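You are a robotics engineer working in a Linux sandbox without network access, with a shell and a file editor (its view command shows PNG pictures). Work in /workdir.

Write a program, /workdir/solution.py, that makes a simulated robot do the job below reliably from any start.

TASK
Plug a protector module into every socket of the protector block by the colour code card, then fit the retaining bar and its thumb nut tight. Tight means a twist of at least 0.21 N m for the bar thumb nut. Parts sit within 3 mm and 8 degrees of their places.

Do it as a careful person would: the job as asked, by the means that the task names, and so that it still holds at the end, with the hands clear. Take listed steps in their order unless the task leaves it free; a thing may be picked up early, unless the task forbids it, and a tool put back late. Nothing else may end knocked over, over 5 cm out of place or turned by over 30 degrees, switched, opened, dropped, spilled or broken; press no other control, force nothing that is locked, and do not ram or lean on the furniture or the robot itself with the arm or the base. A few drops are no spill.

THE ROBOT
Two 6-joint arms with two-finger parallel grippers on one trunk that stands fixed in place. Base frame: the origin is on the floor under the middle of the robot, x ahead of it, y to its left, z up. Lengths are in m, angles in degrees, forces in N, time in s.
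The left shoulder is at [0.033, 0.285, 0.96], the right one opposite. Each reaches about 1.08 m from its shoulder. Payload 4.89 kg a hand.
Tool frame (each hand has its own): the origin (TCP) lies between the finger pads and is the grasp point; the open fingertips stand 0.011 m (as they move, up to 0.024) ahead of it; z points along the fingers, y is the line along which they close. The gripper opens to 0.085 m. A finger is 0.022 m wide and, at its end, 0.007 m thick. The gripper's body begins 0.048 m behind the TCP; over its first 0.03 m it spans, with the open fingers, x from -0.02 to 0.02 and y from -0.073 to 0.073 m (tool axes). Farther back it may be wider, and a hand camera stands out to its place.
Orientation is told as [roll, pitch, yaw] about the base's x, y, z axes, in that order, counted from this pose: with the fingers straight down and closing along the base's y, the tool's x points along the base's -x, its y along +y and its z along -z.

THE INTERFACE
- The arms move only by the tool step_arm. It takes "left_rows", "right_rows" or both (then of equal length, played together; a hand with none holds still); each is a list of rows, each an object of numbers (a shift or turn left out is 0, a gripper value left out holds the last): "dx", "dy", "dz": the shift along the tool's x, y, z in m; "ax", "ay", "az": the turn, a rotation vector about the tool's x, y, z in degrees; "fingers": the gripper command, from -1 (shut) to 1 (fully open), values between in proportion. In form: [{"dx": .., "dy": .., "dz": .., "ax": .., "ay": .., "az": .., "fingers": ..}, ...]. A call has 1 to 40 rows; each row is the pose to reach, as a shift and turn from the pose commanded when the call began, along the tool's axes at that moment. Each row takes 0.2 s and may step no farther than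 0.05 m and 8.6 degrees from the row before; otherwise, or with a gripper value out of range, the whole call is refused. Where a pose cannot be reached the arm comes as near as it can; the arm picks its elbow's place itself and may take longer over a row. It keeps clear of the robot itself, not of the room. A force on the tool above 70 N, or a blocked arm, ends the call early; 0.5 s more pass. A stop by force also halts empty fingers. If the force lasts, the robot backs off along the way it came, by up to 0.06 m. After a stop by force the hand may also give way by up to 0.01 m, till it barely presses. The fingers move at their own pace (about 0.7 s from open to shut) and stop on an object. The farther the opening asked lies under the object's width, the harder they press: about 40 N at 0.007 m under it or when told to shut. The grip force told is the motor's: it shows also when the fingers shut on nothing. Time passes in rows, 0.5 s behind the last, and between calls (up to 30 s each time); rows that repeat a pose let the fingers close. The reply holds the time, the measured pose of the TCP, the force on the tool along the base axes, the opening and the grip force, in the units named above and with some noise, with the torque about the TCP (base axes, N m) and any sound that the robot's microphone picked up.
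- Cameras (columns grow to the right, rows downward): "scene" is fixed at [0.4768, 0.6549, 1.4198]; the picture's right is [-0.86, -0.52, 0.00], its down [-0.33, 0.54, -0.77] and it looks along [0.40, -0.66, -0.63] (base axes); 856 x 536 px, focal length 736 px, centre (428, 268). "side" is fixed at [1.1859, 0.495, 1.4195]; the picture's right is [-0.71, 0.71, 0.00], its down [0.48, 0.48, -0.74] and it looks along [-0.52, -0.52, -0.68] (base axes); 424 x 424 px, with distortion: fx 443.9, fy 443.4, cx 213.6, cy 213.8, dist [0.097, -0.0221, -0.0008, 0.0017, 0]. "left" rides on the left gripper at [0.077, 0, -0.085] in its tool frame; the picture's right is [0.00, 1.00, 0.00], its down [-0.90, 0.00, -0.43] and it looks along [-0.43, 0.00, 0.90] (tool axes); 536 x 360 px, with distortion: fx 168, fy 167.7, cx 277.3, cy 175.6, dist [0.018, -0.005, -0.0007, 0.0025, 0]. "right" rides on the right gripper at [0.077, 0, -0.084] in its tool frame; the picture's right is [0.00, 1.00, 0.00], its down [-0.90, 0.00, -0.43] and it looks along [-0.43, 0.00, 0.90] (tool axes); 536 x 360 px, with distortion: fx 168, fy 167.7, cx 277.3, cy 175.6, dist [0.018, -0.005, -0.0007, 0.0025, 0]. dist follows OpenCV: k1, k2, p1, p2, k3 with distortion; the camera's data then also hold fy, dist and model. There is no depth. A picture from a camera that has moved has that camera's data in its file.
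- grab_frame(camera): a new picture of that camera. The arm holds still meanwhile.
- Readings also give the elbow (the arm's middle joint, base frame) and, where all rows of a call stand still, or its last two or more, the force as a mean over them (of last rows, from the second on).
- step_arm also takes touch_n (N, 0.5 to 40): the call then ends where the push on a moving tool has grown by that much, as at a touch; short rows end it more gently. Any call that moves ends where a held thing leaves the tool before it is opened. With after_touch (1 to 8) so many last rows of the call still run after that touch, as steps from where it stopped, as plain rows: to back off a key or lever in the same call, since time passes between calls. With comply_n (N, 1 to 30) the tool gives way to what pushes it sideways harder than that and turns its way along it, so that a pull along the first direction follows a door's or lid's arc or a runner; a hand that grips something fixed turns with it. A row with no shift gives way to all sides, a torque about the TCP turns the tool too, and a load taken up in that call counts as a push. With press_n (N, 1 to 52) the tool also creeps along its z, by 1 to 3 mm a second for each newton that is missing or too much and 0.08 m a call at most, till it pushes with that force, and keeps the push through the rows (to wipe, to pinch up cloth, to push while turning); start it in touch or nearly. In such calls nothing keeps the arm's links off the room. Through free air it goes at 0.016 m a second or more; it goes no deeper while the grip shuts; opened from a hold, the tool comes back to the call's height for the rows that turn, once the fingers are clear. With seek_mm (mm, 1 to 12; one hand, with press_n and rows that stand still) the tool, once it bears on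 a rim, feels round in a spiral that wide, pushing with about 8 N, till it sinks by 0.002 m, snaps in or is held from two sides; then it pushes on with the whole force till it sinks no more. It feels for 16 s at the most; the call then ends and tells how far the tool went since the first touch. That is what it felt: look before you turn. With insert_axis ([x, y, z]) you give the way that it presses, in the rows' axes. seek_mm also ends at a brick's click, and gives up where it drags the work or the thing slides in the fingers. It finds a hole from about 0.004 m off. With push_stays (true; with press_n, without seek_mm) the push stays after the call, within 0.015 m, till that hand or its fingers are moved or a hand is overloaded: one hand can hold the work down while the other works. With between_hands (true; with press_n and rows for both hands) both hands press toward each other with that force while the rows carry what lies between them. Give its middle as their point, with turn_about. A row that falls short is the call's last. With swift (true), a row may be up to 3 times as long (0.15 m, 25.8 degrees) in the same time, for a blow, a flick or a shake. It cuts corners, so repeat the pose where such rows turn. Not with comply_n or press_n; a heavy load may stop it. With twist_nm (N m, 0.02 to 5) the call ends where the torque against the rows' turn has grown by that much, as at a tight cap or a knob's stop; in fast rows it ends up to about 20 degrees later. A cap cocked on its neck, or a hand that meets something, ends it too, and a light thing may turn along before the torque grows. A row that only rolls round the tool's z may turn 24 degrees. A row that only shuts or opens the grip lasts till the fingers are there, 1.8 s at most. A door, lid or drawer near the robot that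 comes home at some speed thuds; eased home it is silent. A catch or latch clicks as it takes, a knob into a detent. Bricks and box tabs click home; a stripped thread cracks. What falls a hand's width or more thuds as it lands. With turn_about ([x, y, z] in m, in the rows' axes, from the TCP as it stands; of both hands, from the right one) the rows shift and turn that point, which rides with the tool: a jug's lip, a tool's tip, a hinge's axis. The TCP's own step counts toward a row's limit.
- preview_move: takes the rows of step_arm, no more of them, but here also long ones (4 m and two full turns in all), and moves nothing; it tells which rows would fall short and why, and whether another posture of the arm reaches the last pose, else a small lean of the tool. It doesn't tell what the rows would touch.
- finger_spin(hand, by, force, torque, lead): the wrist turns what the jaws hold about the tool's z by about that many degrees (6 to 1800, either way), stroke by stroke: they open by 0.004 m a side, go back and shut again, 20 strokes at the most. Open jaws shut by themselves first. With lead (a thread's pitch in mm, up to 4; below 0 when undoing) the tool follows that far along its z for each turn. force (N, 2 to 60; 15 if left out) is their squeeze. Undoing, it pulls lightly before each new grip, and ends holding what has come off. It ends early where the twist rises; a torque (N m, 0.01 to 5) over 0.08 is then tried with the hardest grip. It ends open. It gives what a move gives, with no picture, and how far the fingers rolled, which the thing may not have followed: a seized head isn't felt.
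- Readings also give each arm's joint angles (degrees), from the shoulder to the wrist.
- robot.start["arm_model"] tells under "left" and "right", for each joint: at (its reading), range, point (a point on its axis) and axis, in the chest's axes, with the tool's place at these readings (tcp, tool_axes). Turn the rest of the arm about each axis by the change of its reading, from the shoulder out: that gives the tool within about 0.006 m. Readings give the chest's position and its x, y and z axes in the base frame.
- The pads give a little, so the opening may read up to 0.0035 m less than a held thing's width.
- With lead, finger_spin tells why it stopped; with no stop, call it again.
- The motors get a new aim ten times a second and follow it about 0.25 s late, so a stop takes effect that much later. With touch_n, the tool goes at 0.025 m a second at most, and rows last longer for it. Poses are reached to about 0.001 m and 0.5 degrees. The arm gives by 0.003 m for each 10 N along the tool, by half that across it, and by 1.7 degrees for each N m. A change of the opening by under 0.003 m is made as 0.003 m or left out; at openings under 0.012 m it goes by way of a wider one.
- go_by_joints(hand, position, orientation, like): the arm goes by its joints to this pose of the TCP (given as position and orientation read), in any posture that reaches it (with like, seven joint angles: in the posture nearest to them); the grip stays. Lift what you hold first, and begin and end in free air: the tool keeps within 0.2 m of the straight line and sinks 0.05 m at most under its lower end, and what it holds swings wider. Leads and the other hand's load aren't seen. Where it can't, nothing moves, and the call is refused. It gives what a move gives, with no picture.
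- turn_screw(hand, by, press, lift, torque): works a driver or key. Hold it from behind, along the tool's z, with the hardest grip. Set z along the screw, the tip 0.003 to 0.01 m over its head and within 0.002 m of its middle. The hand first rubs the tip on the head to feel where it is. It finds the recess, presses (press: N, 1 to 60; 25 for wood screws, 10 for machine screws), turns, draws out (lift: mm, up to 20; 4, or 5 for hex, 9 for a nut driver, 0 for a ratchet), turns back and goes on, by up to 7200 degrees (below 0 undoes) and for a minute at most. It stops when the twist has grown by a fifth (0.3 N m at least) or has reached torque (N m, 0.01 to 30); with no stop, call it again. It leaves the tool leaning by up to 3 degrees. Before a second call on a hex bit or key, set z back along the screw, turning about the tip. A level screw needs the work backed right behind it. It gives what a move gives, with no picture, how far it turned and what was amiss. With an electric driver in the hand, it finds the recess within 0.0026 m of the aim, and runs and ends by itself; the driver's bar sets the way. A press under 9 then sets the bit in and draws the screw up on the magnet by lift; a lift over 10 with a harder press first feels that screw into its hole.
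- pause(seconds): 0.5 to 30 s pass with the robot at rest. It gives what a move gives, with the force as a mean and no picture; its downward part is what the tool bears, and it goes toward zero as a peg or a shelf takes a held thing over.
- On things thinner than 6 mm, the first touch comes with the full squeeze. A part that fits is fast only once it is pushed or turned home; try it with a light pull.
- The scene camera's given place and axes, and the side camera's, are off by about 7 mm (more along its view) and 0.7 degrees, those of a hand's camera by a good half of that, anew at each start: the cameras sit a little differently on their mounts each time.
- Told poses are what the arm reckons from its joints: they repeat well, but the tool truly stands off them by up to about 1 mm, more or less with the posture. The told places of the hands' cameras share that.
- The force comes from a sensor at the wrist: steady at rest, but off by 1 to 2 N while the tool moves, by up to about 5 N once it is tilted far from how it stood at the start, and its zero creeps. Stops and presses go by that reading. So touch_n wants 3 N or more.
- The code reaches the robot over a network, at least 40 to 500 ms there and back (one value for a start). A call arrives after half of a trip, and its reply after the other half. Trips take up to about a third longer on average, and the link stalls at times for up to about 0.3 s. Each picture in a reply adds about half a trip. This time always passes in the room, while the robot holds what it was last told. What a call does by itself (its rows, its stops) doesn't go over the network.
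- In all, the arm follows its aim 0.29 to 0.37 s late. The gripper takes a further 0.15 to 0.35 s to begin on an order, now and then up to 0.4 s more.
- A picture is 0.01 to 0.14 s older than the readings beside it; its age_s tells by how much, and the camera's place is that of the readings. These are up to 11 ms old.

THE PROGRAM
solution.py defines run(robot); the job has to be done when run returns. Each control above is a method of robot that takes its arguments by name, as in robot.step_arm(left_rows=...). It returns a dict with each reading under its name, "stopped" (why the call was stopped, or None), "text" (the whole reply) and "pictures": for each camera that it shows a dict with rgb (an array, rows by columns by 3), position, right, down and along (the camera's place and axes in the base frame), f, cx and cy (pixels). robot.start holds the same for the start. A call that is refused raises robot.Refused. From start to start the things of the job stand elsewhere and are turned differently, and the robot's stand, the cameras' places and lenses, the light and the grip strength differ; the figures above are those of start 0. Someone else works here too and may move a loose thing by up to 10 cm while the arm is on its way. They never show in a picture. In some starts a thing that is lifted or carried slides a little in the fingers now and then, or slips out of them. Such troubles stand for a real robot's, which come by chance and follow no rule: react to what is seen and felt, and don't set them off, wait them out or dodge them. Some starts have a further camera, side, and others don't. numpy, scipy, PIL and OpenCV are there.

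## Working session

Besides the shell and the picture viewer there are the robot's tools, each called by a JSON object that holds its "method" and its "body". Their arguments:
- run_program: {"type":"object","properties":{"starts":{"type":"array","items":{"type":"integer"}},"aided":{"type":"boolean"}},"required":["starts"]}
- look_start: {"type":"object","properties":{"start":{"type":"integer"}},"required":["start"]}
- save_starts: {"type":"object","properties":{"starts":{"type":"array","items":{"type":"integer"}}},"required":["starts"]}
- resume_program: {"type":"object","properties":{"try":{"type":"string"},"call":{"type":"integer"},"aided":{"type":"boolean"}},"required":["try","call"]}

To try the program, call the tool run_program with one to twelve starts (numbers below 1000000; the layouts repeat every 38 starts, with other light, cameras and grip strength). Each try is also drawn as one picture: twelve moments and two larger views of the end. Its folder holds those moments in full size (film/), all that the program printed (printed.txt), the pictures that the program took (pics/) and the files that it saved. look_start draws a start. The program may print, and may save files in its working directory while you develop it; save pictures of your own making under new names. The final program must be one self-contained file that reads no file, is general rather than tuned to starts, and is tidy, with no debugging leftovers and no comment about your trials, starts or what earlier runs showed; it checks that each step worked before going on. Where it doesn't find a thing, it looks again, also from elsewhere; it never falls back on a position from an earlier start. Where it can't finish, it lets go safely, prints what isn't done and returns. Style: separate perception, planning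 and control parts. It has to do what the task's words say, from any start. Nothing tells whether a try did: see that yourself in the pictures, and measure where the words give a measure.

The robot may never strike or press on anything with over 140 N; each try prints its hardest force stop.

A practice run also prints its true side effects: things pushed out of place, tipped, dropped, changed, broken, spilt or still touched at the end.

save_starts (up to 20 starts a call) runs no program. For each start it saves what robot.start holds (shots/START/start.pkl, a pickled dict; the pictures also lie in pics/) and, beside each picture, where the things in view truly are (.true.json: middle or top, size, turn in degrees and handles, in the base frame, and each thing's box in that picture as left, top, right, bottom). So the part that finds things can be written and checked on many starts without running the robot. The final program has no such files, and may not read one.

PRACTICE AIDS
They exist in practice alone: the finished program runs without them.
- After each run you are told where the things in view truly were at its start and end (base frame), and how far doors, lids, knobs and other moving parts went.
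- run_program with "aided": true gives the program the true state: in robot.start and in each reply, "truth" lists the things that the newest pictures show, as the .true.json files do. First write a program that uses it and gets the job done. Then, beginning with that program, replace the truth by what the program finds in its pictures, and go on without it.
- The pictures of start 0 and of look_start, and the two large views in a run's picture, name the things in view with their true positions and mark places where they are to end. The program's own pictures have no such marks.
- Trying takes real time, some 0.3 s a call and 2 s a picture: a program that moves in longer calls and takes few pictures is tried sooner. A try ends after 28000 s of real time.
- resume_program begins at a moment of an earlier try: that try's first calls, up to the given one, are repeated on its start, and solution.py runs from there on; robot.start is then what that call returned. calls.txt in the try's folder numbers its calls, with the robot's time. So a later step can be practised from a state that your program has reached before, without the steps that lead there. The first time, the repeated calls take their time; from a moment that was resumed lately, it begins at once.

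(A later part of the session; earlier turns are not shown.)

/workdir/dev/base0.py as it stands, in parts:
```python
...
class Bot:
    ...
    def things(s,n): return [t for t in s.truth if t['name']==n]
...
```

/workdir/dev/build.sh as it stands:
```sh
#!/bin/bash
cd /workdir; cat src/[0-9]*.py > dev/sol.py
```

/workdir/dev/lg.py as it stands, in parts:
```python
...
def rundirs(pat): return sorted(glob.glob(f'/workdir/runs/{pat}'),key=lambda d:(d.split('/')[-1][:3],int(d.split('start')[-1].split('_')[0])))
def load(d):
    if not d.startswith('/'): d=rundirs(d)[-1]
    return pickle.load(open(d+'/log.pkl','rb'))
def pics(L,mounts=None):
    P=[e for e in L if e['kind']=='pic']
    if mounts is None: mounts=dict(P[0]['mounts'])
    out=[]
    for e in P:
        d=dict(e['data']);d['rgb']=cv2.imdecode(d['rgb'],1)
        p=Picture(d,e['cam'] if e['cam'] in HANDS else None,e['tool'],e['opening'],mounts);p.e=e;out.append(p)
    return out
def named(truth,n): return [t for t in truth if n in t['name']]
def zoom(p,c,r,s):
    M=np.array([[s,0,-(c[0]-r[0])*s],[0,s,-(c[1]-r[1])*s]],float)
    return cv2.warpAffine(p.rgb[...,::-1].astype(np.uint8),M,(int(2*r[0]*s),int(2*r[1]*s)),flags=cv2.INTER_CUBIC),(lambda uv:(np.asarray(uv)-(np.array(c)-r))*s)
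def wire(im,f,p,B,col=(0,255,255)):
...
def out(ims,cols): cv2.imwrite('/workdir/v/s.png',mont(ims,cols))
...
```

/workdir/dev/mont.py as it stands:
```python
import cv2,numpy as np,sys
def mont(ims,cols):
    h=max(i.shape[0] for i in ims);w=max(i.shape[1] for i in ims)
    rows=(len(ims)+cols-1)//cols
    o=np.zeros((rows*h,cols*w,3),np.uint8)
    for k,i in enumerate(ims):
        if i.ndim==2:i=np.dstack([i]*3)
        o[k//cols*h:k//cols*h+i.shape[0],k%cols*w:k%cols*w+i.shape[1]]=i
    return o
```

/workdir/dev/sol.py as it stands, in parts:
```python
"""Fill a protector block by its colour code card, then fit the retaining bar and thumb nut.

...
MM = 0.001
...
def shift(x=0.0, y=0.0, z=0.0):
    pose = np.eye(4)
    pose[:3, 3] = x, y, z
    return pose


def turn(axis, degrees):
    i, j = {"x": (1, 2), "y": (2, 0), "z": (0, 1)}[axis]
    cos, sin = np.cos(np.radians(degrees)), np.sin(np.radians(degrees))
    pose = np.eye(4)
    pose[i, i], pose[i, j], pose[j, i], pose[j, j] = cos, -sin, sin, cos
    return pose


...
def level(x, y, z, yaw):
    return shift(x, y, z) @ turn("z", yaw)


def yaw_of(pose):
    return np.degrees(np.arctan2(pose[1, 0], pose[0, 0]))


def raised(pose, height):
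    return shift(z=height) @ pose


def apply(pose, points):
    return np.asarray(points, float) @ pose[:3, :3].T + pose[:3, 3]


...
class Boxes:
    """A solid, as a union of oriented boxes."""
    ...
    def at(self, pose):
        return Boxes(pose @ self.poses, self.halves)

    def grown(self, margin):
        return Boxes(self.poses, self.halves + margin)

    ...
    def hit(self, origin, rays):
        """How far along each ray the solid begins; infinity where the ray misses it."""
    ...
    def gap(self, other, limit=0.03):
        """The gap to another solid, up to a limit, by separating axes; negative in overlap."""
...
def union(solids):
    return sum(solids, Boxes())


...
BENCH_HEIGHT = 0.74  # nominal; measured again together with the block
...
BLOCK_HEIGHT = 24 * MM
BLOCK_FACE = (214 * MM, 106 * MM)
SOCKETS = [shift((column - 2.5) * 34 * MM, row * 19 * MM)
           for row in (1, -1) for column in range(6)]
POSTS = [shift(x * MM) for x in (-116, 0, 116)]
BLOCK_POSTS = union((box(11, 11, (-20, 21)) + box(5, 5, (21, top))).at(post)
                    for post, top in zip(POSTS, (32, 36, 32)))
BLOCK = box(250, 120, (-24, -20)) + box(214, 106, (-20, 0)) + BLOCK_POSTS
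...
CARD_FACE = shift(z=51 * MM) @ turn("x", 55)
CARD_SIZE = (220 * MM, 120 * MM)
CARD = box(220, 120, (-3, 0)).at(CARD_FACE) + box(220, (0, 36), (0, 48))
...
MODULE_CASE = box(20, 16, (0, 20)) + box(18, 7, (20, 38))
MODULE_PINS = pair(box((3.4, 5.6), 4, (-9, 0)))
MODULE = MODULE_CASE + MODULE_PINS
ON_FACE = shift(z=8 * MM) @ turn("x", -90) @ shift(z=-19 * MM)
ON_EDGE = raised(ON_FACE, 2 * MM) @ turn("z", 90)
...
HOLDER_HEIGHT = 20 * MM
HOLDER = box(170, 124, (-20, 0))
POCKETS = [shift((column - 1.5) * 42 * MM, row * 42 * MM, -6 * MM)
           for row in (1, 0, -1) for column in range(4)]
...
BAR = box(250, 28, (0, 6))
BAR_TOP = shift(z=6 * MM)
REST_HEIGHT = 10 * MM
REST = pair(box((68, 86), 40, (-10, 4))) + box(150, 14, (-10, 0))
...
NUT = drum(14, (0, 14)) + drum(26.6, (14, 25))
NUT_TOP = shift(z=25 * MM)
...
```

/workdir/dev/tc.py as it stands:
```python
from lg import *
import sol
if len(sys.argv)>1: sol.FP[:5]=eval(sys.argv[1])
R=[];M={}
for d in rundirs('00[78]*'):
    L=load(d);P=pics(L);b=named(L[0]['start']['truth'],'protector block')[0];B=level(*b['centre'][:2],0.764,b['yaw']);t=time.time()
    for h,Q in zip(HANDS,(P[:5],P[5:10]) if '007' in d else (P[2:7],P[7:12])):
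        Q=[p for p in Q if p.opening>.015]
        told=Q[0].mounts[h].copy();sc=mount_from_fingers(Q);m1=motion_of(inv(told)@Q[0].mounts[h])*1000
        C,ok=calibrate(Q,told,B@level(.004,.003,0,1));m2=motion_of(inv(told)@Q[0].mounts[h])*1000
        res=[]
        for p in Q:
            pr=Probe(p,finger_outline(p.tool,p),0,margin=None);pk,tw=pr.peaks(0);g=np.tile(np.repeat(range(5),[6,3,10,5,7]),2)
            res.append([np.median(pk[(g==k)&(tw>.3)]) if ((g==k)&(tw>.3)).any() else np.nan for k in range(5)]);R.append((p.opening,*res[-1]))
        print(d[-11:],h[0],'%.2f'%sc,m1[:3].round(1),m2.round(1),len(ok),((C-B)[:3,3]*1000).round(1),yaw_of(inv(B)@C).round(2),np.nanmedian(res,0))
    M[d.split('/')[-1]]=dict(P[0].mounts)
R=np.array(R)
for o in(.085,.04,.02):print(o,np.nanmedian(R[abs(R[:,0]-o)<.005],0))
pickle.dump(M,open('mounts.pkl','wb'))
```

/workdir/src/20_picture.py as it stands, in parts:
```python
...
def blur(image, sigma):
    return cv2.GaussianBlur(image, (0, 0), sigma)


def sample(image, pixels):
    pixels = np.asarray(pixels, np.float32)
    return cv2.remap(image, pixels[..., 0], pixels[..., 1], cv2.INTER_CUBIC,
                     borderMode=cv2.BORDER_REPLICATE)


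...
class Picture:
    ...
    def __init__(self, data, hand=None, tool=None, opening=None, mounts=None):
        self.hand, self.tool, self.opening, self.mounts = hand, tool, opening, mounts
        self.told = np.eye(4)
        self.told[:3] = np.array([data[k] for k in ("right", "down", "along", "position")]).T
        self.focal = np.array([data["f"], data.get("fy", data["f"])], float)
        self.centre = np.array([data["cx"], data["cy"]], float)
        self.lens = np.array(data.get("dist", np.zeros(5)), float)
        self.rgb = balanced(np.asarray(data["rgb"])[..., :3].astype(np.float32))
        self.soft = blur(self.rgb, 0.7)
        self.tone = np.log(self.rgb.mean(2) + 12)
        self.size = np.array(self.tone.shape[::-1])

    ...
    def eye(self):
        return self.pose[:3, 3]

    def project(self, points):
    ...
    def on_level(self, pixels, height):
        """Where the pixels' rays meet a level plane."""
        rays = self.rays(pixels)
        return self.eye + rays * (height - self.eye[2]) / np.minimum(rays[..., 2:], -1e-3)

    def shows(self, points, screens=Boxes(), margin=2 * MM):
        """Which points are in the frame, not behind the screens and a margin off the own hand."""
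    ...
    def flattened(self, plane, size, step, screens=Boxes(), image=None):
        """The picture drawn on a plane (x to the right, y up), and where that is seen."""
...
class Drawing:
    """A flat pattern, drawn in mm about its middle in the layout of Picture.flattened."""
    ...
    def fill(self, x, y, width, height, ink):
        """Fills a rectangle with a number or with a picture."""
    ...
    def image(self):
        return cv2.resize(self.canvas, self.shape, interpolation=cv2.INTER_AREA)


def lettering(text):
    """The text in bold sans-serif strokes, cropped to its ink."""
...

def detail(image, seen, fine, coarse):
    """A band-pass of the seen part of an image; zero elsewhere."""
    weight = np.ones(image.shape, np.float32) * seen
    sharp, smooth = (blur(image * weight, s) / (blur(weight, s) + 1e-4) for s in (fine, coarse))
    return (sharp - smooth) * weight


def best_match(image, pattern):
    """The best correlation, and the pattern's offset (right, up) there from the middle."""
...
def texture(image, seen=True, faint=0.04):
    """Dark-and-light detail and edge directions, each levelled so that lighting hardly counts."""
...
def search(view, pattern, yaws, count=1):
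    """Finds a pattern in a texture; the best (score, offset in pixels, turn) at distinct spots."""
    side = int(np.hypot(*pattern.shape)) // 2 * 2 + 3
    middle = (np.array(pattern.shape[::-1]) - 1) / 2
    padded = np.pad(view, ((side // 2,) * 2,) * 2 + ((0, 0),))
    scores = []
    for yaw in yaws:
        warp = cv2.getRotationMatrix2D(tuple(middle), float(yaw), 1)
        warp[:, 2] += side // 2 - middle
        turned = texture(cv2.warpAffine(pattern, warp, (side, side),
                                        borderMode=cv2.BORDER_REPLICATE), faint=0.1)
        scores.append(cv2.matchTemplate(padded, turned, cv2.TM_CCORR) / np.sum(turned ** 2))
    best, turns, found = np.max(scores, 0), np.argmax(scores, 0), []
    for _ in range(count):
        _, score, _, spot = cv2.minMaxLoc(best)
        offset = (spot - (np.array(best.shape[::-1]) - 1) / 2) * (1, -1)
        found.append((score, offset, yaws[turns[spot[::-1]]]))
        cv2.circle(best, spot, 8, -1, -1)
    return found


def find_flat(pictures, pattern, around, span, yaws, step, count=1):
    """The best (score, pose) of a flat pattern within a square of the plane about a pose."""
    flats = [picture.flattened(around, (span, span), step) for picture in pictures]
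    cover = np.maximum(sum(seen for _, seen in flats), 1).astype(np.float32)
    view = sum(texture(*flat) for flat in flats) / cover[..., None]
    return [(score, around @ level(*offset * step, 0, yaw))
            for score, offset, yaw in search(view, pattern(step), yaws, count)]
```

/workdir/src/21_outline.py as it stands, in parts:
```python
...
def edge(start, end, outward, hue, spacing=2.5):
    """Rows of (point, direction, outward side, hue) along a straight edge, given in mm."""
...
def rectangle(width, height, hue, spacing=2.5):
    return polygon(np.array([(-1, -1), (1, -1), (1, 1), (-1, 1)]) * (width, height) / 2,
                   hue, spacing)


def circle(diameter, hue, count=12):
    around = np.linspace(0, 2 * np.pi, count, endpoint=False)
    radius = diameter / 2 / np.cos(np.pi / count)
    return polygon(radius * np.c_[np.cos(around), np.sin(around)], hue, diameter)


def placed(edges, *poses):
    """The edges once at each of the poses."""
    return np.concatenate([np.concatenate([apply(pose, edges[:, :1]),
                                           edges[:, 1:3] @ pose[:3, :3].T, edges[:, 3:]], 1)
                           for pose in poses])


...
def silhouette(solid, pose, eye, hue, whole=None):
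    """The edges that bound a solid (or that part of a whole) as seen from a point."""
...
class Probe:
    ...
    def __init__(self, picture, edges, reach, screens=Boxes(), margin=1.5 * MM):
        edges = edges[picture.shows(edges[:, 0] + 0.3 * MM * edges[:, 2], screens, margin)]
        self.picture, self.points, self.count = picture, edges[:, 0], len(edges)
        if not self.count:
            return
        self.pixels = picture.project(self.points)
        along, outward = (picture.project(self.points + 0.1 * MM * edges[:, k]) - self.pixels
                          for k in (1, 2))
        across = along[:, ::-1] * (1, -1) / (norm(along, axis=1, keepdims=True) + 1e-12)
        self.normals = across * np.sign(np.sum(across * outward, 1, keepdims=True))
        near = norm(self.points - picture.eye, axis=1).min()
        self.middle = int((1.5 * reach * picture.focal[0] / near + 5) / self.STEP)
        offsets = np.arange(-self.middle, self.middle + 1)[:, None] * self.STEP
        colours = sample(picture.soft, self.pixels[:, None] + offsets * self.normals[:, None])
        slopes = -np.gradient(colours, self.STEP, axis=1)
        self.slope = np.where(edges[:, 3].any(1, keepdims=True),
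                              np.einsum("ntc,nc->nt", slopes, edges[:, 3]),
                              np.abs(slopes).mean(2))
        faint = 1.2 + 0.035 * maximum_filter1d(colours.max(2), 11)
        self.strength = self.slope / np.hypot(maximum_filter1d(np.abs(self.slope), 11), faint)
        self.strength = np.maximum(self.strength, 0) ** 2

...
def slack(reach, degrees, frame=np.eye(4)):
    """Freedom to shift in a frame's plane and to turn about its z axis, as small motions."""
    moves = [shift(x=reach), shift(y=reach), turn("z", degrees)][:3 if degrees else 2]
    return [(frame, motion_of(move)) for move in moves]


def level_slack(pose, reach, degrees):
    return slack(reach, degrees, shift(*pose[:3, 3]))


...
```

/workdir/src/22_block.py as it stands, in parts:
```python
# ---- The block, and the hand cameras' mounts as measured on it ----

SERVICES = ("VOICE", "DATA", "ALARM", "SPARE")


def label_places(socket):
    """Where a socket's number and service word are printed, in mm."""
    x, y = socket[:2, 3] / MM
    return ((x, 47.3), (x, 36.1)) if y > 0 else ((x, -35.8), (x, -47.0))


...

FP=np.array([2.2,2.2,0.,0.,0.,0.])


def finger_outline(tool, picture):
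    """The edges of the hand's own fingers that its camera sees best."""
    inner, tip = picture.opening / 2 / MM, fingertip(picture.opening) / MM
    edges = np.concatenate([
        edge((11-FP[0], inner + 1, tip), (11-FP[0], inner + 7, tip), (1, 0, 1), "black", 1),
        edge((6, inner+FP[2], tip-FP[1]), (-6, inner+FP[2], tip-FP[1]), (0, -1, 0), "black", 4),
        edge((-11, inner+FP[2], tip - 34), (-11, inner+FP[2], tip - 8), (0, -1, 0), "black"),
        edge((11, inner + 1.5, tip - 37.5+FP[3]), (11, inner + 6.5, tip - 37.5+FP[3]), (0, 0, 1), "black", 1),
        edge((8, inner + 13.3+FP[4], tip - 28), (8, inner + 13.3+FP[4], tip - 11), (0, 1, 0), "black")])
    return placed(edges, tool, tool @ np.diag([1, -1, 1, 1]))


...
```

```bash
cd /workdir/src; python3 - <<'E'
s=open('20_picture.py').read()
s=s.replace("self.soft = blur(self.rgb, 0.7)","self.light = blur((self.rgb / 255) ** 2, 0.7)")
s=s.replace('''    """The best (score, pose) of a flat pattern within a square of the plane about a pose."""
    flats = [picture.flattened(around, (span, span), step) for picture in pictures]''','''    """The best (score, pose) of a flat pattern within a span of the plane about a pose."""
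    flats = [picture.flattened(around, np.ones(2) * span, step) for picture in pictures]''')
s=s.replace('''    side = int(np.hypot(*pattern.shape)) // 2 * 2 + 3
    middle = (np.array(pattern.shape[::-1]) - 1) / 2
    padded = np.pad(view, ((side // 2,) * 2,) * 2 + ((0, 0),))
    scores = []
    for yaw in yaws:
        warp = cv2.getRotationMatrix2D(tuple(middle), float(yaw), 1)
        warp[:, 2] += side // 2 - middle
        turned = texture(cv2.warpAffine(pattern, warp, (side, side),
                                        borderMode=cv2.BORDER_REPLICATE), faint=0.1)
''','''    middle, scores = (np.array(pattern.shape[::-1]) - 1) / 2, []
    for yaw in yaws:
        warp = cv2.getRotationMatrix2D(tuple(middle), float(yaw), 1)
        half = np.ceil(np.abs(warp[:, :2]) @ middle).astype(int)
        warp[:, 2] += half - middle
        turned = texture(cv2.warpAffine(pattern, warp, 2 * half + 1,
                                        borderMode=cv2.BORDER_REPLICATE), faint=0.1)
        padded = np.pad(view, ((half[1],) * 2, (half[0],) * 2, (0, 0)))
''')
open('20_picture.py','w').write(s)
s=open('21_outline.py').read()
s=s.replace("picture.soft","picture.light").replace('''        faint = 1.2 + 0.035 * maximum_filter1d(colours.max(2), 11)
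''','''        bright = np.maximum(maximum_filter1d(colours.max(2), 11), 1e-3)
        faint = 0.05 * bright + 0.008 * np.sqrt(bright)
''')
open('21_outline.py','w').write(s)
s=open('22_block.py').read()
s=s.replace("FP=np.array([2.2,2.2,0.,0.,0.,0.])\n\n\n","").replace("11-FP[0]","8.8").replace("+FP[2]","").replace("-FP[1]","").replace("+FP[3]","").replace("13.3+FP[4]","13.2")
a=s.index('FP') if 'FP' in s else None;assert a is None
i=s.index('def finger_outline')
open('23_calibration.py','w').write('# ---- The hand cameras\' mounts, as measured on the fingers and the block ----\n\n'+s[i:])
s=s[:i].replace("# ---- The block, and the hand cameras' mounts as measured on it ----","# ---- Flat patterns to search for, and reading what is printed ----")
s=s.replace('''SERVICES = ("VOICE", "DATA", "ALARM", "SPARE")
''','''SERVICES = ("VOICE", "DATA", "ALARM", "SPARE")
SWATCHES = [(x, y) for x in (-90.5, 19) for y in (17, -10.5)]  # on the card's face, in mm
''')
s+='''def card_pattern(step):
    drawing = Drawing(CARD_SIZE, step)
    drawing.fill(0, 43.7, 200, 11, -lettering("PROTECTOR COLOUR CODE"))
    for x, y in SWATCHES:
        drawing.fill(x, y, 27, 22, -1.0)
        drawing.fill(x + 51.5, y, 65, 14, -0.35)
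    for y in (-35, -46.5):
        drawing.fill(-8, y, 190, 6, -0.2)
    return drawing.image()


def holder_pattern(step):
    drawing = Drawing((0.186, 0.14), step, -0.08)
    drawing.fill(0, 0, 170, 124, 0.0)
    for pocket in POCKETS:
        drawing.fill(*pocket[:2, 3] / MM, 22, 18, -0.6)
    return drawing.image()


def bar_pattern(step):
    drawing = Drawing((0.266, 0.044), step)
    drawing.fill(0, 0, 250, 28, -0.3)
    for post in POSTS:
        drawing.fill(post[0, 3] / MM, 0, 8, 8, -0.3 - disc())
    return drawing.image()


def nut_pattern(step):
    drawing = Drawing((0.04, 0.04), step)
    drawing.fill(0, 0, 27, 27, -0.5 * disc())
    drawing.fill(0, 0, 5, 5, -0.5 - disc())
    return drawing.image()


def read_service(pictures, place, width, screens=Boxes()):
    """Which service word of that width (in mm) is printed at a pose, and its lead in score."""
    step, size = width * MM / 100, np.array([1.04, 0.34]) * width * MM
    drawings = {}
    for word, height in itertools.product(SERVICES, (0.19, 0.225, 0.26)):
        drawings[word, height] = Drawing(size, step)
        drawings[word, height].fill(0, 0, width, height * width, -lettering(word))
    votes = []
    for picture in pictures:
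        tone, seen = picture.flattened(place, size + 0.1 * width * MM, step, screens)
        pixel = norm(place[:3, 3] - picture.eye) / picture.focal[0] / step
        if seen.mean() > 0.97:
            view = detail(tone, seen, 1.5, 7)
            scores = [best_match(stripes(view), stripes(detail(blur(d.image(), pixel), True, 1.5, 7)))[0]
                      for d in drawings.values()]
            votes.append(np.reshape(scores, (len(SERVICES), -1)).max(1))
    if not votes:
        return None, 0.0
    scores = np.average(votes, axis=0, weights=np.max(votes, 1) ** 4 + 1e-6)
    return SERVICES[scores.argmax()], scores.max() - np.sort(scores)[-2]


def stripes(image):
    return image - blur(image, (9, 0.1))


def colour_at(pictures, points, screens=Boxes()):
    """The name of the colour that the pictures show at some points; None if they are hidden."""
    colours = np.concatenate([sample(p.rgb, p.project(points)[None])[0][p.shows(points, screens)]
                              for p in pictures])
    if not len(colours):
        return None
    red, green, blue = np.median(colours / (colours.max(1, keepdims=True) + 12), 0)
    if max(red, green, blue) - min(red, green, blue) < 0.2:
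        return "black"
    if red > green > blue + 0.45 * (red - blue):
        return "brass"
    return ("red", "green", "blue")[np.argmax([red, green, blue])]


def dark_spots(pictures, around, span, screens):
    """Places in a level square where most pictures show something small and dark or coloured."""
    step, inks = 2 * MM, []
    for picture in pictures:
        flat, seen = picture.flattened(around, (span, span), step, screens, picture.rgb.min(2) + 12)
        ground = cv2.morphologyEx(blur(flat, 0.8), cv2.MORPH_CLOSE, np.ones((17, 17)))
        inks.append(np.ma.array(1 - flat / ground, mask=~seen))
    ink = blur(np.ma.median(np.ma.array(inks), 0).filled(0), 2.5)
    rows, columns = np.nonzero((ink > 0.33) & (ink == cv2.dilate(ink, np.ones((11, 11)))))
    middle = (len(ink) - 1) / 2
    return [apply(around, [(column - middle) * step, (middle - row) * step, 0])
            for row, column in zip(rows, columns)]


'''
open('22_block.py','w').write(s)
s=open('20_picture.py').read()
s=s.replace('''def detail(''','''def disc():
    return cv2.circle(np.zeros((101, 101), np.float32), (50, 50), 50, 1.0, -1)


def detail(''')
s=s.replace('''    return cv2.GaussianBlur(image, (0, 0), sigma)''','''    across, down = np.ones(2) * sigma
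    return cv2.GaussianBlur(image, (0, 0), across, sigmaY=down)''')
open('20_picture.py','w').write(s)
E
cat > 25_things.py <<'E'
# ---- The things of the job ----

class Thing:
    """Something on the bench. It may sit on a support, and then moves with that."""

    name, solid, height = "thing", Boxes(), 0.0  # height: of its origin over the bench
    symmetries = [np.eye(4), turn("z", 180)]

    def __init__(self, pose, support=None):
        self.pose, self.support = pose, support

    @property
    def place(self):
        return self.pose[:3, 3]

    def shape(self):
        return self.solid.at(self.pose)

    def edges(self, pose, eye):
        return silhouette(self.solid, pose, eye, "any")


class Block(Thing):
    name, solid, height = "protector block", BLOCK, BLOCK_HEIGHT
    face, pattern = np.eye(4), staticmethod(block_pattern)
    marks = np.concatenate([
        rectangle(*np.divide(BLOCK_FACE, MM), "any", 4),
        placed(rectangle(3.2, 7, "black"),
               *(socket @ shift(x * MM) for socket in SOCKETS for x in (-4.5, 4.5)))])

    def edges(self, pose, eye):
        return placed(self.marks, pose)


class Card(Thing):
    name, solid = "colour code card", CARD
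    marks = np.concatenate([
        rectangle(*np.divide(CARD_SIZE, MM), "any", 8),
        placed(rectangle(27, 22, "black", 4), *(shift(x * MM, y * MM) for x, y in SWATCHES))])

    def edges(self, pose, eye):
        return placed(self.marks, pose @ CARD_FACE)


class Holder(Thing):
    name, solid, height = "module holder", HOLDER, HOLDER_HEIGHT
    face, pattern = np.eye(4), staticmethod(holder_pattern)
    marks = np.concatenate([
        rectangle(170, 124, "any", 8),
        placed(rectangle(22, 18, "any", 3), *(shift(*pocket[:2, 3]) for pocket in POCKETS))])

    def edges(self, pose, eye):
        return placed(self.marks, pose)


class Bar(Thing):
    name, solid, height = "retaining bar", BAR, REST_HEIGHT
    face, pattern = BAR_TOP, staticmethod(bar_pattern)
    marks = np.concatenate([
        rectangle(250, 28, "any", 6), placed(circle(8, "black"), *POSTS),
        placed(edge((125, -13, 0), (125, 13, 0), (1, 0, 0), "any"), *Thing.symmetries)])

    def edges(self, pose, eye):
        return placed(self.marks, pose @ BAR_TOP)


class Rest(Thing):
    name, solid, height = "bar's rest", REST, REST_HEIGHT


class Nut(Thing):
    name, solid = "thumb nut", NUT
    face, pattern = NUT_TOP, staticmethod(nut_pattern)
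    symmetries = [turn("z", yaw) for yaw in range(0, 360, 15)]

    def edges(self, pose, eye):
        return np.concatenate([silhouette(NUT, pose, eye, "brass"),
                               placed(circle(5, "black"), pose @ NUT_TOP)])


class Module(Thing):
    solid = MODULE
    core = np.array([(x, 0, z) for x in (-5, 0, 5) for z in (11, 17, 24, 31)]) * MM

    def __init__(self, pose, colour, support=None):
        super().__init__(pose, support)
        self.colour, self.name = colour, f"{colour} module"

    def edges(self, pose, eye):
        return np.concatenate([silhouette(MODULE_CASE, pose, eye, self.colour),
                               silhouette(MODULE_PINS, pose, eye, "brass", MODULE)])


class World:
    """What is known of the bench: its height, and the things on it and in the hands."""

    def __init__(self):
        self.bench = BENCH_HEIGHT
        self.things = []
        self.wanted = []  # the colour that each socket is to get

    def all(self, kind):
        return [thing for thing in self.things if isinstance(thing, kind)]

    def one(self, kind):
        return next(iter(self.all(kind)), None)

    def group(self, thing):
        """A thing and all that rides on it."""
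        return [thing] + [other for other in self.things if other.support is thing]

    def move(self, thing, pose):
        change = pose @ inv(thing.pose)
        for member in self.group(thing):
            member.pose = change @ member.pose

    def shapes(self, ignore=()):
        return union(thing.shape() for thing in self.things if thing not in ignore)

    def fit(self, thing, pictures, freedom, pose=None, **options):
        """Fits a thing, together with what rides on it, from its own or another pose."""
        group = self.group(thing)
        seats = [inv(thing.pose) @ member.pose for member in group]
        body = union(m.solid.at(seat) for m, seat in zip(group, seats)).grown(-0.4 * MM)

        def outline(at, picture):
            rows = np.concatenate([m.edges(at @ seat, picture.eye) for m, seat in zip(group, seats)])
            return rows[body.at(at).hit(picture.eye, rows[:, 0] - picture.eye) > 0.995]

        return fit(pictures, outline, thing.pose if pose is None else pose, freedom,
                   self.shapes(group), **options)


def locate(world, thing, pictures, around, span, yaws, count=4):
    """The best fit of a thing with a flat pattern, within a square about a pose."""
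    step = 1.25 * MM if isinstance(thing, Nut) else 2 * MM
    found = find_flat(pictures, thing.pattern, around @ thing.face, span, yaws, step, count)
    poses = [pose @ inv(thing.face) for _, pose in found]
    return max(world.fit(thing, pictures, level_slack(pose, 4 * MM, 3), pose) for pose in poses)


def locate_card(world, pictures, around):
    """The best fit of the card near a point; it is taken to face the robot more or less."""
    facing, card, poses = np.degrees(np.arctan2(around[1], around[0])) - 90, Card(np.eye(4)), []
    for picture in pictures:
        planes = [level(*around[:2], world.bench, facing + yaw) @ shift(y=depth) @ CARD_FACE
                  for yaw in range(-48, 49, 8) for depth in np.arange(0.02, 0.26, 0.02)]
        _, face = max((find_flat([picture], card_pattern, plane, (0.8, 0.15), [0], 3 * MM)[0]
                       for plane in planes), key=lambda found: found[0])
        middle = picture.on_level(picture.project(face[:3, 3]), world.bench + CARD_FACE[2, 3])
        poses.append(level(*middle[:2], world.bench, yaw_of(face)))
    return max(world.fit(card, pictures, level_slack(pose, 12 * MM, 8), pose) for pose in poses)


def standing_modules(world, pictures):
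    """The modules that stand in the holder's pockets."""
    holder, modules = world.one(Holder), []
    for pocket in POCKETS:
        pose = holder.pose @ pocket
        colour = colour_at(pictures, apply(pose, Module.core))
        if colour in world.wanted:
            module = Module(pose, colour, holder)
            module.score = world.fit(module, pictures, level_slack(pose, MM, 0)).score
            modules.append(module)
    return modules


def lying_modules(world, pictures, around, span):
    """Modules not yet known that lie on the level square about a pose, best first."""
    known, found = world.shapes(), []
    for spot in dark_spots(pictures, raised(around, 12 * MM), span, known):
        colour = colour_at(pictures, spot + Boxes.SIGNS * 2 * MM, known)
        if colour not in world.wanted:
            continue
        module = Module(np.eye(4), colour)
        nearest = sorted((p for p in pictures if p.shows(spot[None], known)[0]),
                         key=lambda p: norm(p.eye - spot))
        poses = [level(*spot[:2], around[2, 3], yaw) @ ON_FACE for yaw in range(0, 180, 30)]
        rough = max(world.fit(module, nearest[:2], slack(11 * MM, 16, shift(*spot)), pose)
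                    for pose in poses).pose @ inv(ON_FACE)
        best = max(world.fit(module, nearest[:5], slack(4 * MM, 8, rough), rough @ flip @ lie)
                   for flip in module.symmetries for lie in (ON_FACE, ON_EDGE))
        module.pose, module.score = best.pose, best.score
        found.append((best, module))
    modules = []
    for best, module in sorted(found, key=lambda entry: entry[0], reverse=True):
        if best.score > 0.2 and module.shape().gap(known) > -3 * MM:
            known += module.shape()
            modules.append(module)
    return modules


E
cd ../dev; ./build.sh; sed -i '/sol.FP/d' tc.py; python3 tc.py | tail -3; cat > tp.py <<'E'
from lg import *
M=pickle.load(open('mounts.pkl','rb'))
def err(T,n,pose,c=(0,0,0),m=180):
    q=apply(pose,c);t=min(named(T,n),key=lambda t:norm(t['centre']-q));return '(%.1f %.1f %.1f°)'%(*((q-t['centre'])[:2]*1000),(yaw_of(pose)-t['yaw']+m/2)%m-m/2)
for d in rundirs(sys.argv[1]):
    L=load(d);P=pics(L,M[d.split('/')[-1]]);T=[t for p in P[:14] for t in p.e['truth']];t0=time.time()
    b=named(T,'protector block')[0];B=level(*b['centre'][:2],0.764,b['yaw']);w=World();blk=Block(B);w.things=[blk];w.wanted=['black','blue','red','green']
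    print(d[-11:],'block',*['%.2f%s'%(f.score,err(T,'block',f.pose)) for f in [w.fit(blk,[p],level_slack(B,.005,3),B@level(.003,.002,0,1)) for p in P[:10:2]]])
    B=blk.pose=w.fit(blk,P[:5],level_slack(B,.005,3)).pose
    R=[read_service(P[:5],B@shift(*np.array(label_places(s)[1])*MM),29.6,BLOCK_POSTS.at(B)) for s in SOCKETS]
    print('  labels',''.join(r[0][0] for r in R)=='VDVASVAVSDVD','%.2f'%min(r[1] for r in R),round(time.time()-t0,1));t0=time.time()
    f=locate_card(w,[P[0],P[2]],B[:3,3]);w.things.append(Card(f.pose));C=f.pose@CARD_FACE
    print('  card %.2f'%f.score,err(T,'card',f.pose),*['%s %.2f %s'%(*read_service(P[:10],C@shift((x+51.5)*MM,y*MM),65),colour_at(P[:10],apply(C,np.array([[x,y,0]])*MM))) for x,y in SWATCHES],round(time.time()-t0,1));t0=time.time()
    S=P[10:14];c=named(T,'holder')[0]['centre'];o=[]
    for K,n,yaws in((Holder,'holder',range(0,180,4)),(Bar,'retaining bar',range(0,180,2)),(Nut,'nut',[0])):
        th=K(np.eye(4));f=locate(w,th,S,shift(c[0]+.02,c[1],.74+K.height),.6,yaws);th.pose=f.pose;w.things.append(th);o.append('%s %.2f%s %.1fs'%(n,f.score,err(T,n,f.pose),time.time()-t0));t0=time.time()
    print('  ',*o)
    ms=standing_modules(w,S);ups=np.array([t['centre'] for t in named(T,'protector module') if t['tilt']<9])
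    print('  up',*['%s%.2f%s'%(m.colour[:3],m.score,'' if norm(ups[:,:2]-m.place[:2],axis=1).min()<.005 else '(empty)') for m in ms]);w.things+=[m for m in ms if m.score>.4];t0=time.time()
    ms=lying_modules(w,S,shift(*c[:2],.74),.44)
    print('  lying',12-len(set(map(tuple,ups))),*['%s%.2f%s%s'%(m.colour[:3],m.score,'E' if abs(m.pose[2,0])>.5 else '',err(T,'protector module',m.pose,(0,0,.0145),360)) for m in ms],round(time.time()-t0,1))
E
python3 tp.py '007*'
```

```text
0.085 [ 0.09 -0.15 -0.17 -0.29  0.1  -0.3 ]
0.04 [ 0.04 -0.08 -0.12 -0.08  0.03 -0.12]
0.02 [ 0.02 -0.04 -0.13 -0.1  -0.03 -0.04]
/007_start1 block 0.87(-0.9 -0.0 -0.1°) 0.78(-1.9 0.2 -0.1°) 0.83(-0.8 0.0 -0.2°) 0.75(0.4 0.3 -0.1°) 0.84(0.8 -0.4 -0.1°)
  labels True 0.22 0.9
  card 0.54 (-5.1 0.8 -0.4°) VOICE 0.65 black DATA 0.30 blue ALARM 0.52 red SPARE 0.18 green 2.4
   holder 0.66(0.7 -0.6 -0.0°) 0.7s retaining bar 0.67(1.5 -0.4 -0.2°) 1.2s nut 0.66(1.4 -1.5 -56.1°) 0.2s
  up bla0.38(empty) bla0.83 bla0.35(empty) bla0.34(empty) blu0.68 red0.69 red0.67 bla0.80 bla0.42(empty) gre0.66 bla0.34(empty) blu0.73
  lying 5 gre0.66(1.5 -0.9 178.3°) bla0.64(0.8 -0.4 179.9°) blu0.63(2.0 -0.9 178.8°) bla0.37(134.0 102.7 102.3°) blu0.26(147.6 57.1 -70.5°) 2.5
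/007_start4 block 0.87(-0.6 -0.9 -0.2°) 0.77(-0.7 -0.9 -0.1°) 0.84(-0.6 -0.7 -0.0°) 0.75(-0.2 0.1 -0.0°) 0.83(0.3 -0.3 -0.1°)
  labels True 0.21 0.8
  card 0.54 (-0.9 -0.5 -0.3°) VOICE 0.61 black DATA 0.39 blue ALARM 0.42 red SPARE 0.21 green 2.4
   holder 0.68(0.5 -0.6 -0.0°) 0.7s retaining bar 0.26(71.3 -183.3 -89.9°) 1.2s nut 0.63(0.4 -0.7 80.4°) 0.2s
  up bla0.79 bla0.26(empty) bla0.79 bla0.23(empty) blu0.71 red0.67 red0.66 bla0.35(empty) gre0.68 bla0.28(empty) blu0.74 bla0.23(empty)
  lying 5 bla0.70(0.7 -0.9 179.6°) bla0.67(0.2 0.2 -179.4°) gre0.65(1.2 -0.6 178.6°) blu0.65(1.1 -0.3 -179.0°) bla0.30(5.1 1.8 91.0°) bla0.25(125.5 -113.2 179.2°) blu0.23E(150.6 53.8 67.6°) blu0.20E(110.1 -6.1 0.1°) 2.4
007_start19 block 0.82(-0.5 -0.5 -0.0°) 0.78(-1.2 -0.6 -0.0°) 0.82(-0.5 -1.0 0.1°) 0.78(-0.6 -0.5 -0.1°) 0.74(0.4 -1.0 -0.0°)
  labels True 0.20 0.9
  card 0.49 (-1.4 -0.4 -0.8°) VOICE 0.59 black DATA 0.37 blue ALARM 0.50 red SPARE 0.19 green 2.6
   holder 0.63(0.8 -0.4 -0.1°) 0.7s retaining bar 0.67(1.0 0.5 -0.4°) 1.2s nut 0.69(1.0 -0.2 -48.6°) 0.2s
  up bla0.26(empty) bla0.78 bla0.80 bla0.75 blu0.78 red0.71 red0.72 bla0.81 bla0.21(empty) bla0.27(empty) blu0.76 blu0.76
  lying 3 gre0.72(0.6 0.4 -179.0°) gre0.71(1.3 -0.2 -178.6°) bla0.65(0.5 -0.6 -179.9°) bla0.43E(166.4 61.7 -131.6°) bla0.30E(-164.2 -1.9 -101.8°) blu0.26(135.0 110.4 111.7°) bla0.24(134.5 -59.0 168.3°) 2.2
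007_start20 block 0.88(-0.9 -1.0 -0.1°) 0.82(-1.6 -0.9 0.0°) 0.84(-0.8 -1.0 0.0°) 0.76(0.1 0.5 0.0°) 0.71(-0.2 -0.5 -0.1°)
  labels True 0.25 0.9
  card 0.47 (-3.7 -0.0 -1.6°) VOICE 0.59 black DATA 0.40 blue ALARM 0.44 red SPARE 0.17 green 2.5
   holder 0.65(0.1 0.4 -0.0°) 0.7s retaining bar 0.61(0.8 0.3 -0.4°) 1.2s nut 0.70(0.3 0.1 -20.4°) 0.2s
  up bla0.84 bla0.78 bla0.30(empty) bla0.80 blu0.71 red0.66 red0.67 bla0.77 gre0.69 bla0.30(empty) bla0.31(empty) bla0.35(empty)
  lying 4 gre0.69(1.1 0.0 179.7°) blu0.65(1.1 0.1 -179.3°) blu0.65(0.9 1.0 178.9°) bla0.40(171.5 29.9 -169.1°) bla0.25(117.8 -78.3 -172.4°) blu0.22(165.4 -4.6 -132.0°) 2.3
007_start21 block 0.64(-1.1 -1.2 -0.2°) 0.61(-1.0 -0.8 -0.2°) 0.38(-5.4 -0.9 -0.4°) 0.42(-4.1 -0.6 -0.1°) 0.51(-1.7 -0.6 -0.8°)
  labels True 0.22 0.9
  card 0.52 (-1.9 -1.6 -1.5°) VOICE 0.60 black DATA 0.41 blue ALARM 0.42 red SPARE 0.16 green 2.5
   holder 0.59(0.6 -0.7 0.1°) 0.7s retaining bar 0.63(0.5 -0.2 0.4°) 1.2s nut 0.42(1.2 -0.9 -76.4°) 0.2s
  up bla0.77 bla0.27(empty) bla0.79 bla0.29(empty) blu0.74 red0.69 red0.74 bla0.84 gre0.68 bla0.25(empty) blu0.75 blu0.73
  lying 3 gre0.68(1.2 -0.6 -178.7°) bla0.37E(0.3 -3.9 -147.9°) blu0.30(190.3 26.1 169.8°) bla0.26(121.1 98.2 -73.2°) 1.7
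007_start27 block 0.80(-0.4 -0.2 -0.3°) 0.70(-0.6 -0.3 -0.2°) 0.82(-0.4 -0.2 -0.1°) 0.83(-0.0 -0.0 -0.3°) 0.78(0.1 -0.8 -0.1°)
  labels True 0.22 0.9
  card 0.52 (-1.7 -0.6 -1.2°) VOICE 0.59 black DATA 0.41 blue ALARM 0.44 red SPARE 0.19 green 2.5
   holder 0.62(0.0 -0.1 -0.0°) 0.7s retaining bar 0.67(-0.3 0.3 -0.1°) 1.2s nut 0.26(-0.2 148.1 54.8°) 0.3s
  up bla0.83 bla0.80 bla0.80 bla0.32(empty) blu0.69 red0.65 red0.77 bla0.23(empty) gre0.68 gre0.71 blu0.74 bla0.31(empty)
  lying 3 bla0.75E(0.0 0.9 134.9°) blu0.74(0.6 0.0 177.9°) bla0.73(-0.0 0.8 179.5°) bla0.40(140.2 24.6 -103.1°) blu0.28(135.1 -16.5 -74.4°) blu0.23E(130.6 -20.5 90.9°) 1.9
007_start30 block 0.43(-5.2 0.4 -0.3°) 0.39(-5.6 0.4 -0.2°) 0.41(-5.3 0.3 -0.3°) 0.78(0.5 -0.9 -0.4°) 0.75(0.5 -1.9 -0.4°)
  labels True 0.22 0.9
  card 0.53 (-2.8 0.3 -0.8°) VOICE 0.59 black DATA 0.33 blue ALARM 0.44 red SPARE 0.18 green 2.5
   holder 0.66(0.5 -1.0 -0.1°) 0.7s retaining bar 0.69(0.8 -1.1 -0.5°) 1.2s nut 0.28(236.5 117.0 34.5°) 0.2s
  up bla0.21(empty) bla0.72 bla0.78 bla0.19(empty) blu0.68 red0.69 red0.70 bla0.70 bla0.17(empty) gre0.70 blu0.74 bla0.20(empty)
  lying 4 gre0.70(0.8 -1.6 178.1°) blu0.70(0.8 -0.4 -177.4°) bla0.64(1.3 -1.4 -179.5°) bla0.33(149.6 14.0 -91.9°) blu0.28E(157.5 48.0 62.3°) bla0.27(140.9 -27.8 -87.5°) blu0.20E(118.5 66.2 -72.5°) 2.6
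007_start36 block 0.88(-1.2 -0.5 0.0°) 0.82(-1.7 -0.3 0.0°) 0.89(-1.1 -0.7 0.1°) 0.85(0.0 0.2 0.2°) 0.81(-0.3 -0.6 0.3°)
  labels True 0.23 0.9
  card 0.49 (-3.9 0.4 -1.6°) VOICE 0.60 black DATA 0.39 blue ALARM 0.43 red SPARE 0.14 green 2.4
   holder 0.65(-0.1 -0.3 0.2°) 0.7s retaining bar 0.35(68.8 -176.0 -86.6°) 1.2s nut 0.63(0.3 -0.7 -7.5°) 0.2s
  up bla0.75 bla0.69 bla0.77 bla0.30(empty) blu0.68 red0.63 red0.73 bla0.76 bla0.14(empty) gre0.57 blu0.78 bla0.27(empty)
  lying 3 gre0.68(0.9 0.5 178.7°) blu0.66(0.7 0.3 178.9°) bla0.37E(-130.0 171.1 -176.5°) bla0.30E(-171.5 -12.0 53.2°) bla0.26E(133.1 46.9 131.7°) bla0.26(117.8 -73.2 -101.4°) blu0.21(104.6 13.4 57.0°) 3.5
```

```bash
cd /workdir/dev; cat >> lg.py <<'E'
def overlay(p,things,c=None,r=None,s=1.5):
    if c is None: c=p.size/2;r=p.size/2
    im,f=zoom(p,c,r,s);im=np.ascontiguousarray((255*(im/255.)**.75).astype(np.uint8))
    for t in things:
        for u in f(p.project(t.edges(t.pose,p.eye)[:,0])): cv2.circle(im,tuple(np.round(u).astype(int)),1,(255,0,255),-1)
    return im
E
sed -i 's/p.rgb\[...,::-1\].astype(np.uint8),M/np.clip(p.rgb[...,::-1],0,255).astype(np.uint8),M/' lg.py
cat > t.py <<'E'
from lg import *
M=pickle.load(open('mounts.pkl','rb'));ims=[]
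for d in('007_start1','007_start4','007_start30'):
    L=load(d);P=pics(L,M[d]);b=named(L[0]['start']['truth'],'protector block')[0];B=level(*b['centre'][:2],0.764,b['yaw']);print(b)
    ims+=[overlay(p,[],s=.75) for p in P[10:14]]
w=World();k=Block(B);w.things=[k];f=w.fit(k,P[:1],level_slack(B,.005,3),B@level(.003,.002,0,1));k.pose=f.pose
ims+=[overlay(P[0],[k],(268,130),(110,74),1.82)]
for d in('007_start27','007_start36'):
    P=pics(load(d),M[d]);ims+=[overlay(p,[],s=.75) for p in P[12:14]]
out(ims[:16],4)
E
python3 t.py
```

```text
{'name': 'protector block', 'centre': [0.783, 0.055, 0.77], 'size': [0.25, 0.12, 0.06], 'yaw': -90.0, 'tilt': 0, 'foot_top_z': [0.74, 0.8]}
{'name': 'protector block', 'centre': [0.783, 0.105, 0.77], 'size': [0.25, 0.12, 0.06], 'yaw': -90.0, 'tilt': 0, 'foot_top_z': [0.74, 0.8]}
{'name': 'protector block', 'centre': [0.863, 0.164, 0.77], 'size': [0.25, 0.12, 0.06], 'yaw': 79.0, 'tilt': 0, 'foot_top_z': [0.74, 0.8]}
```

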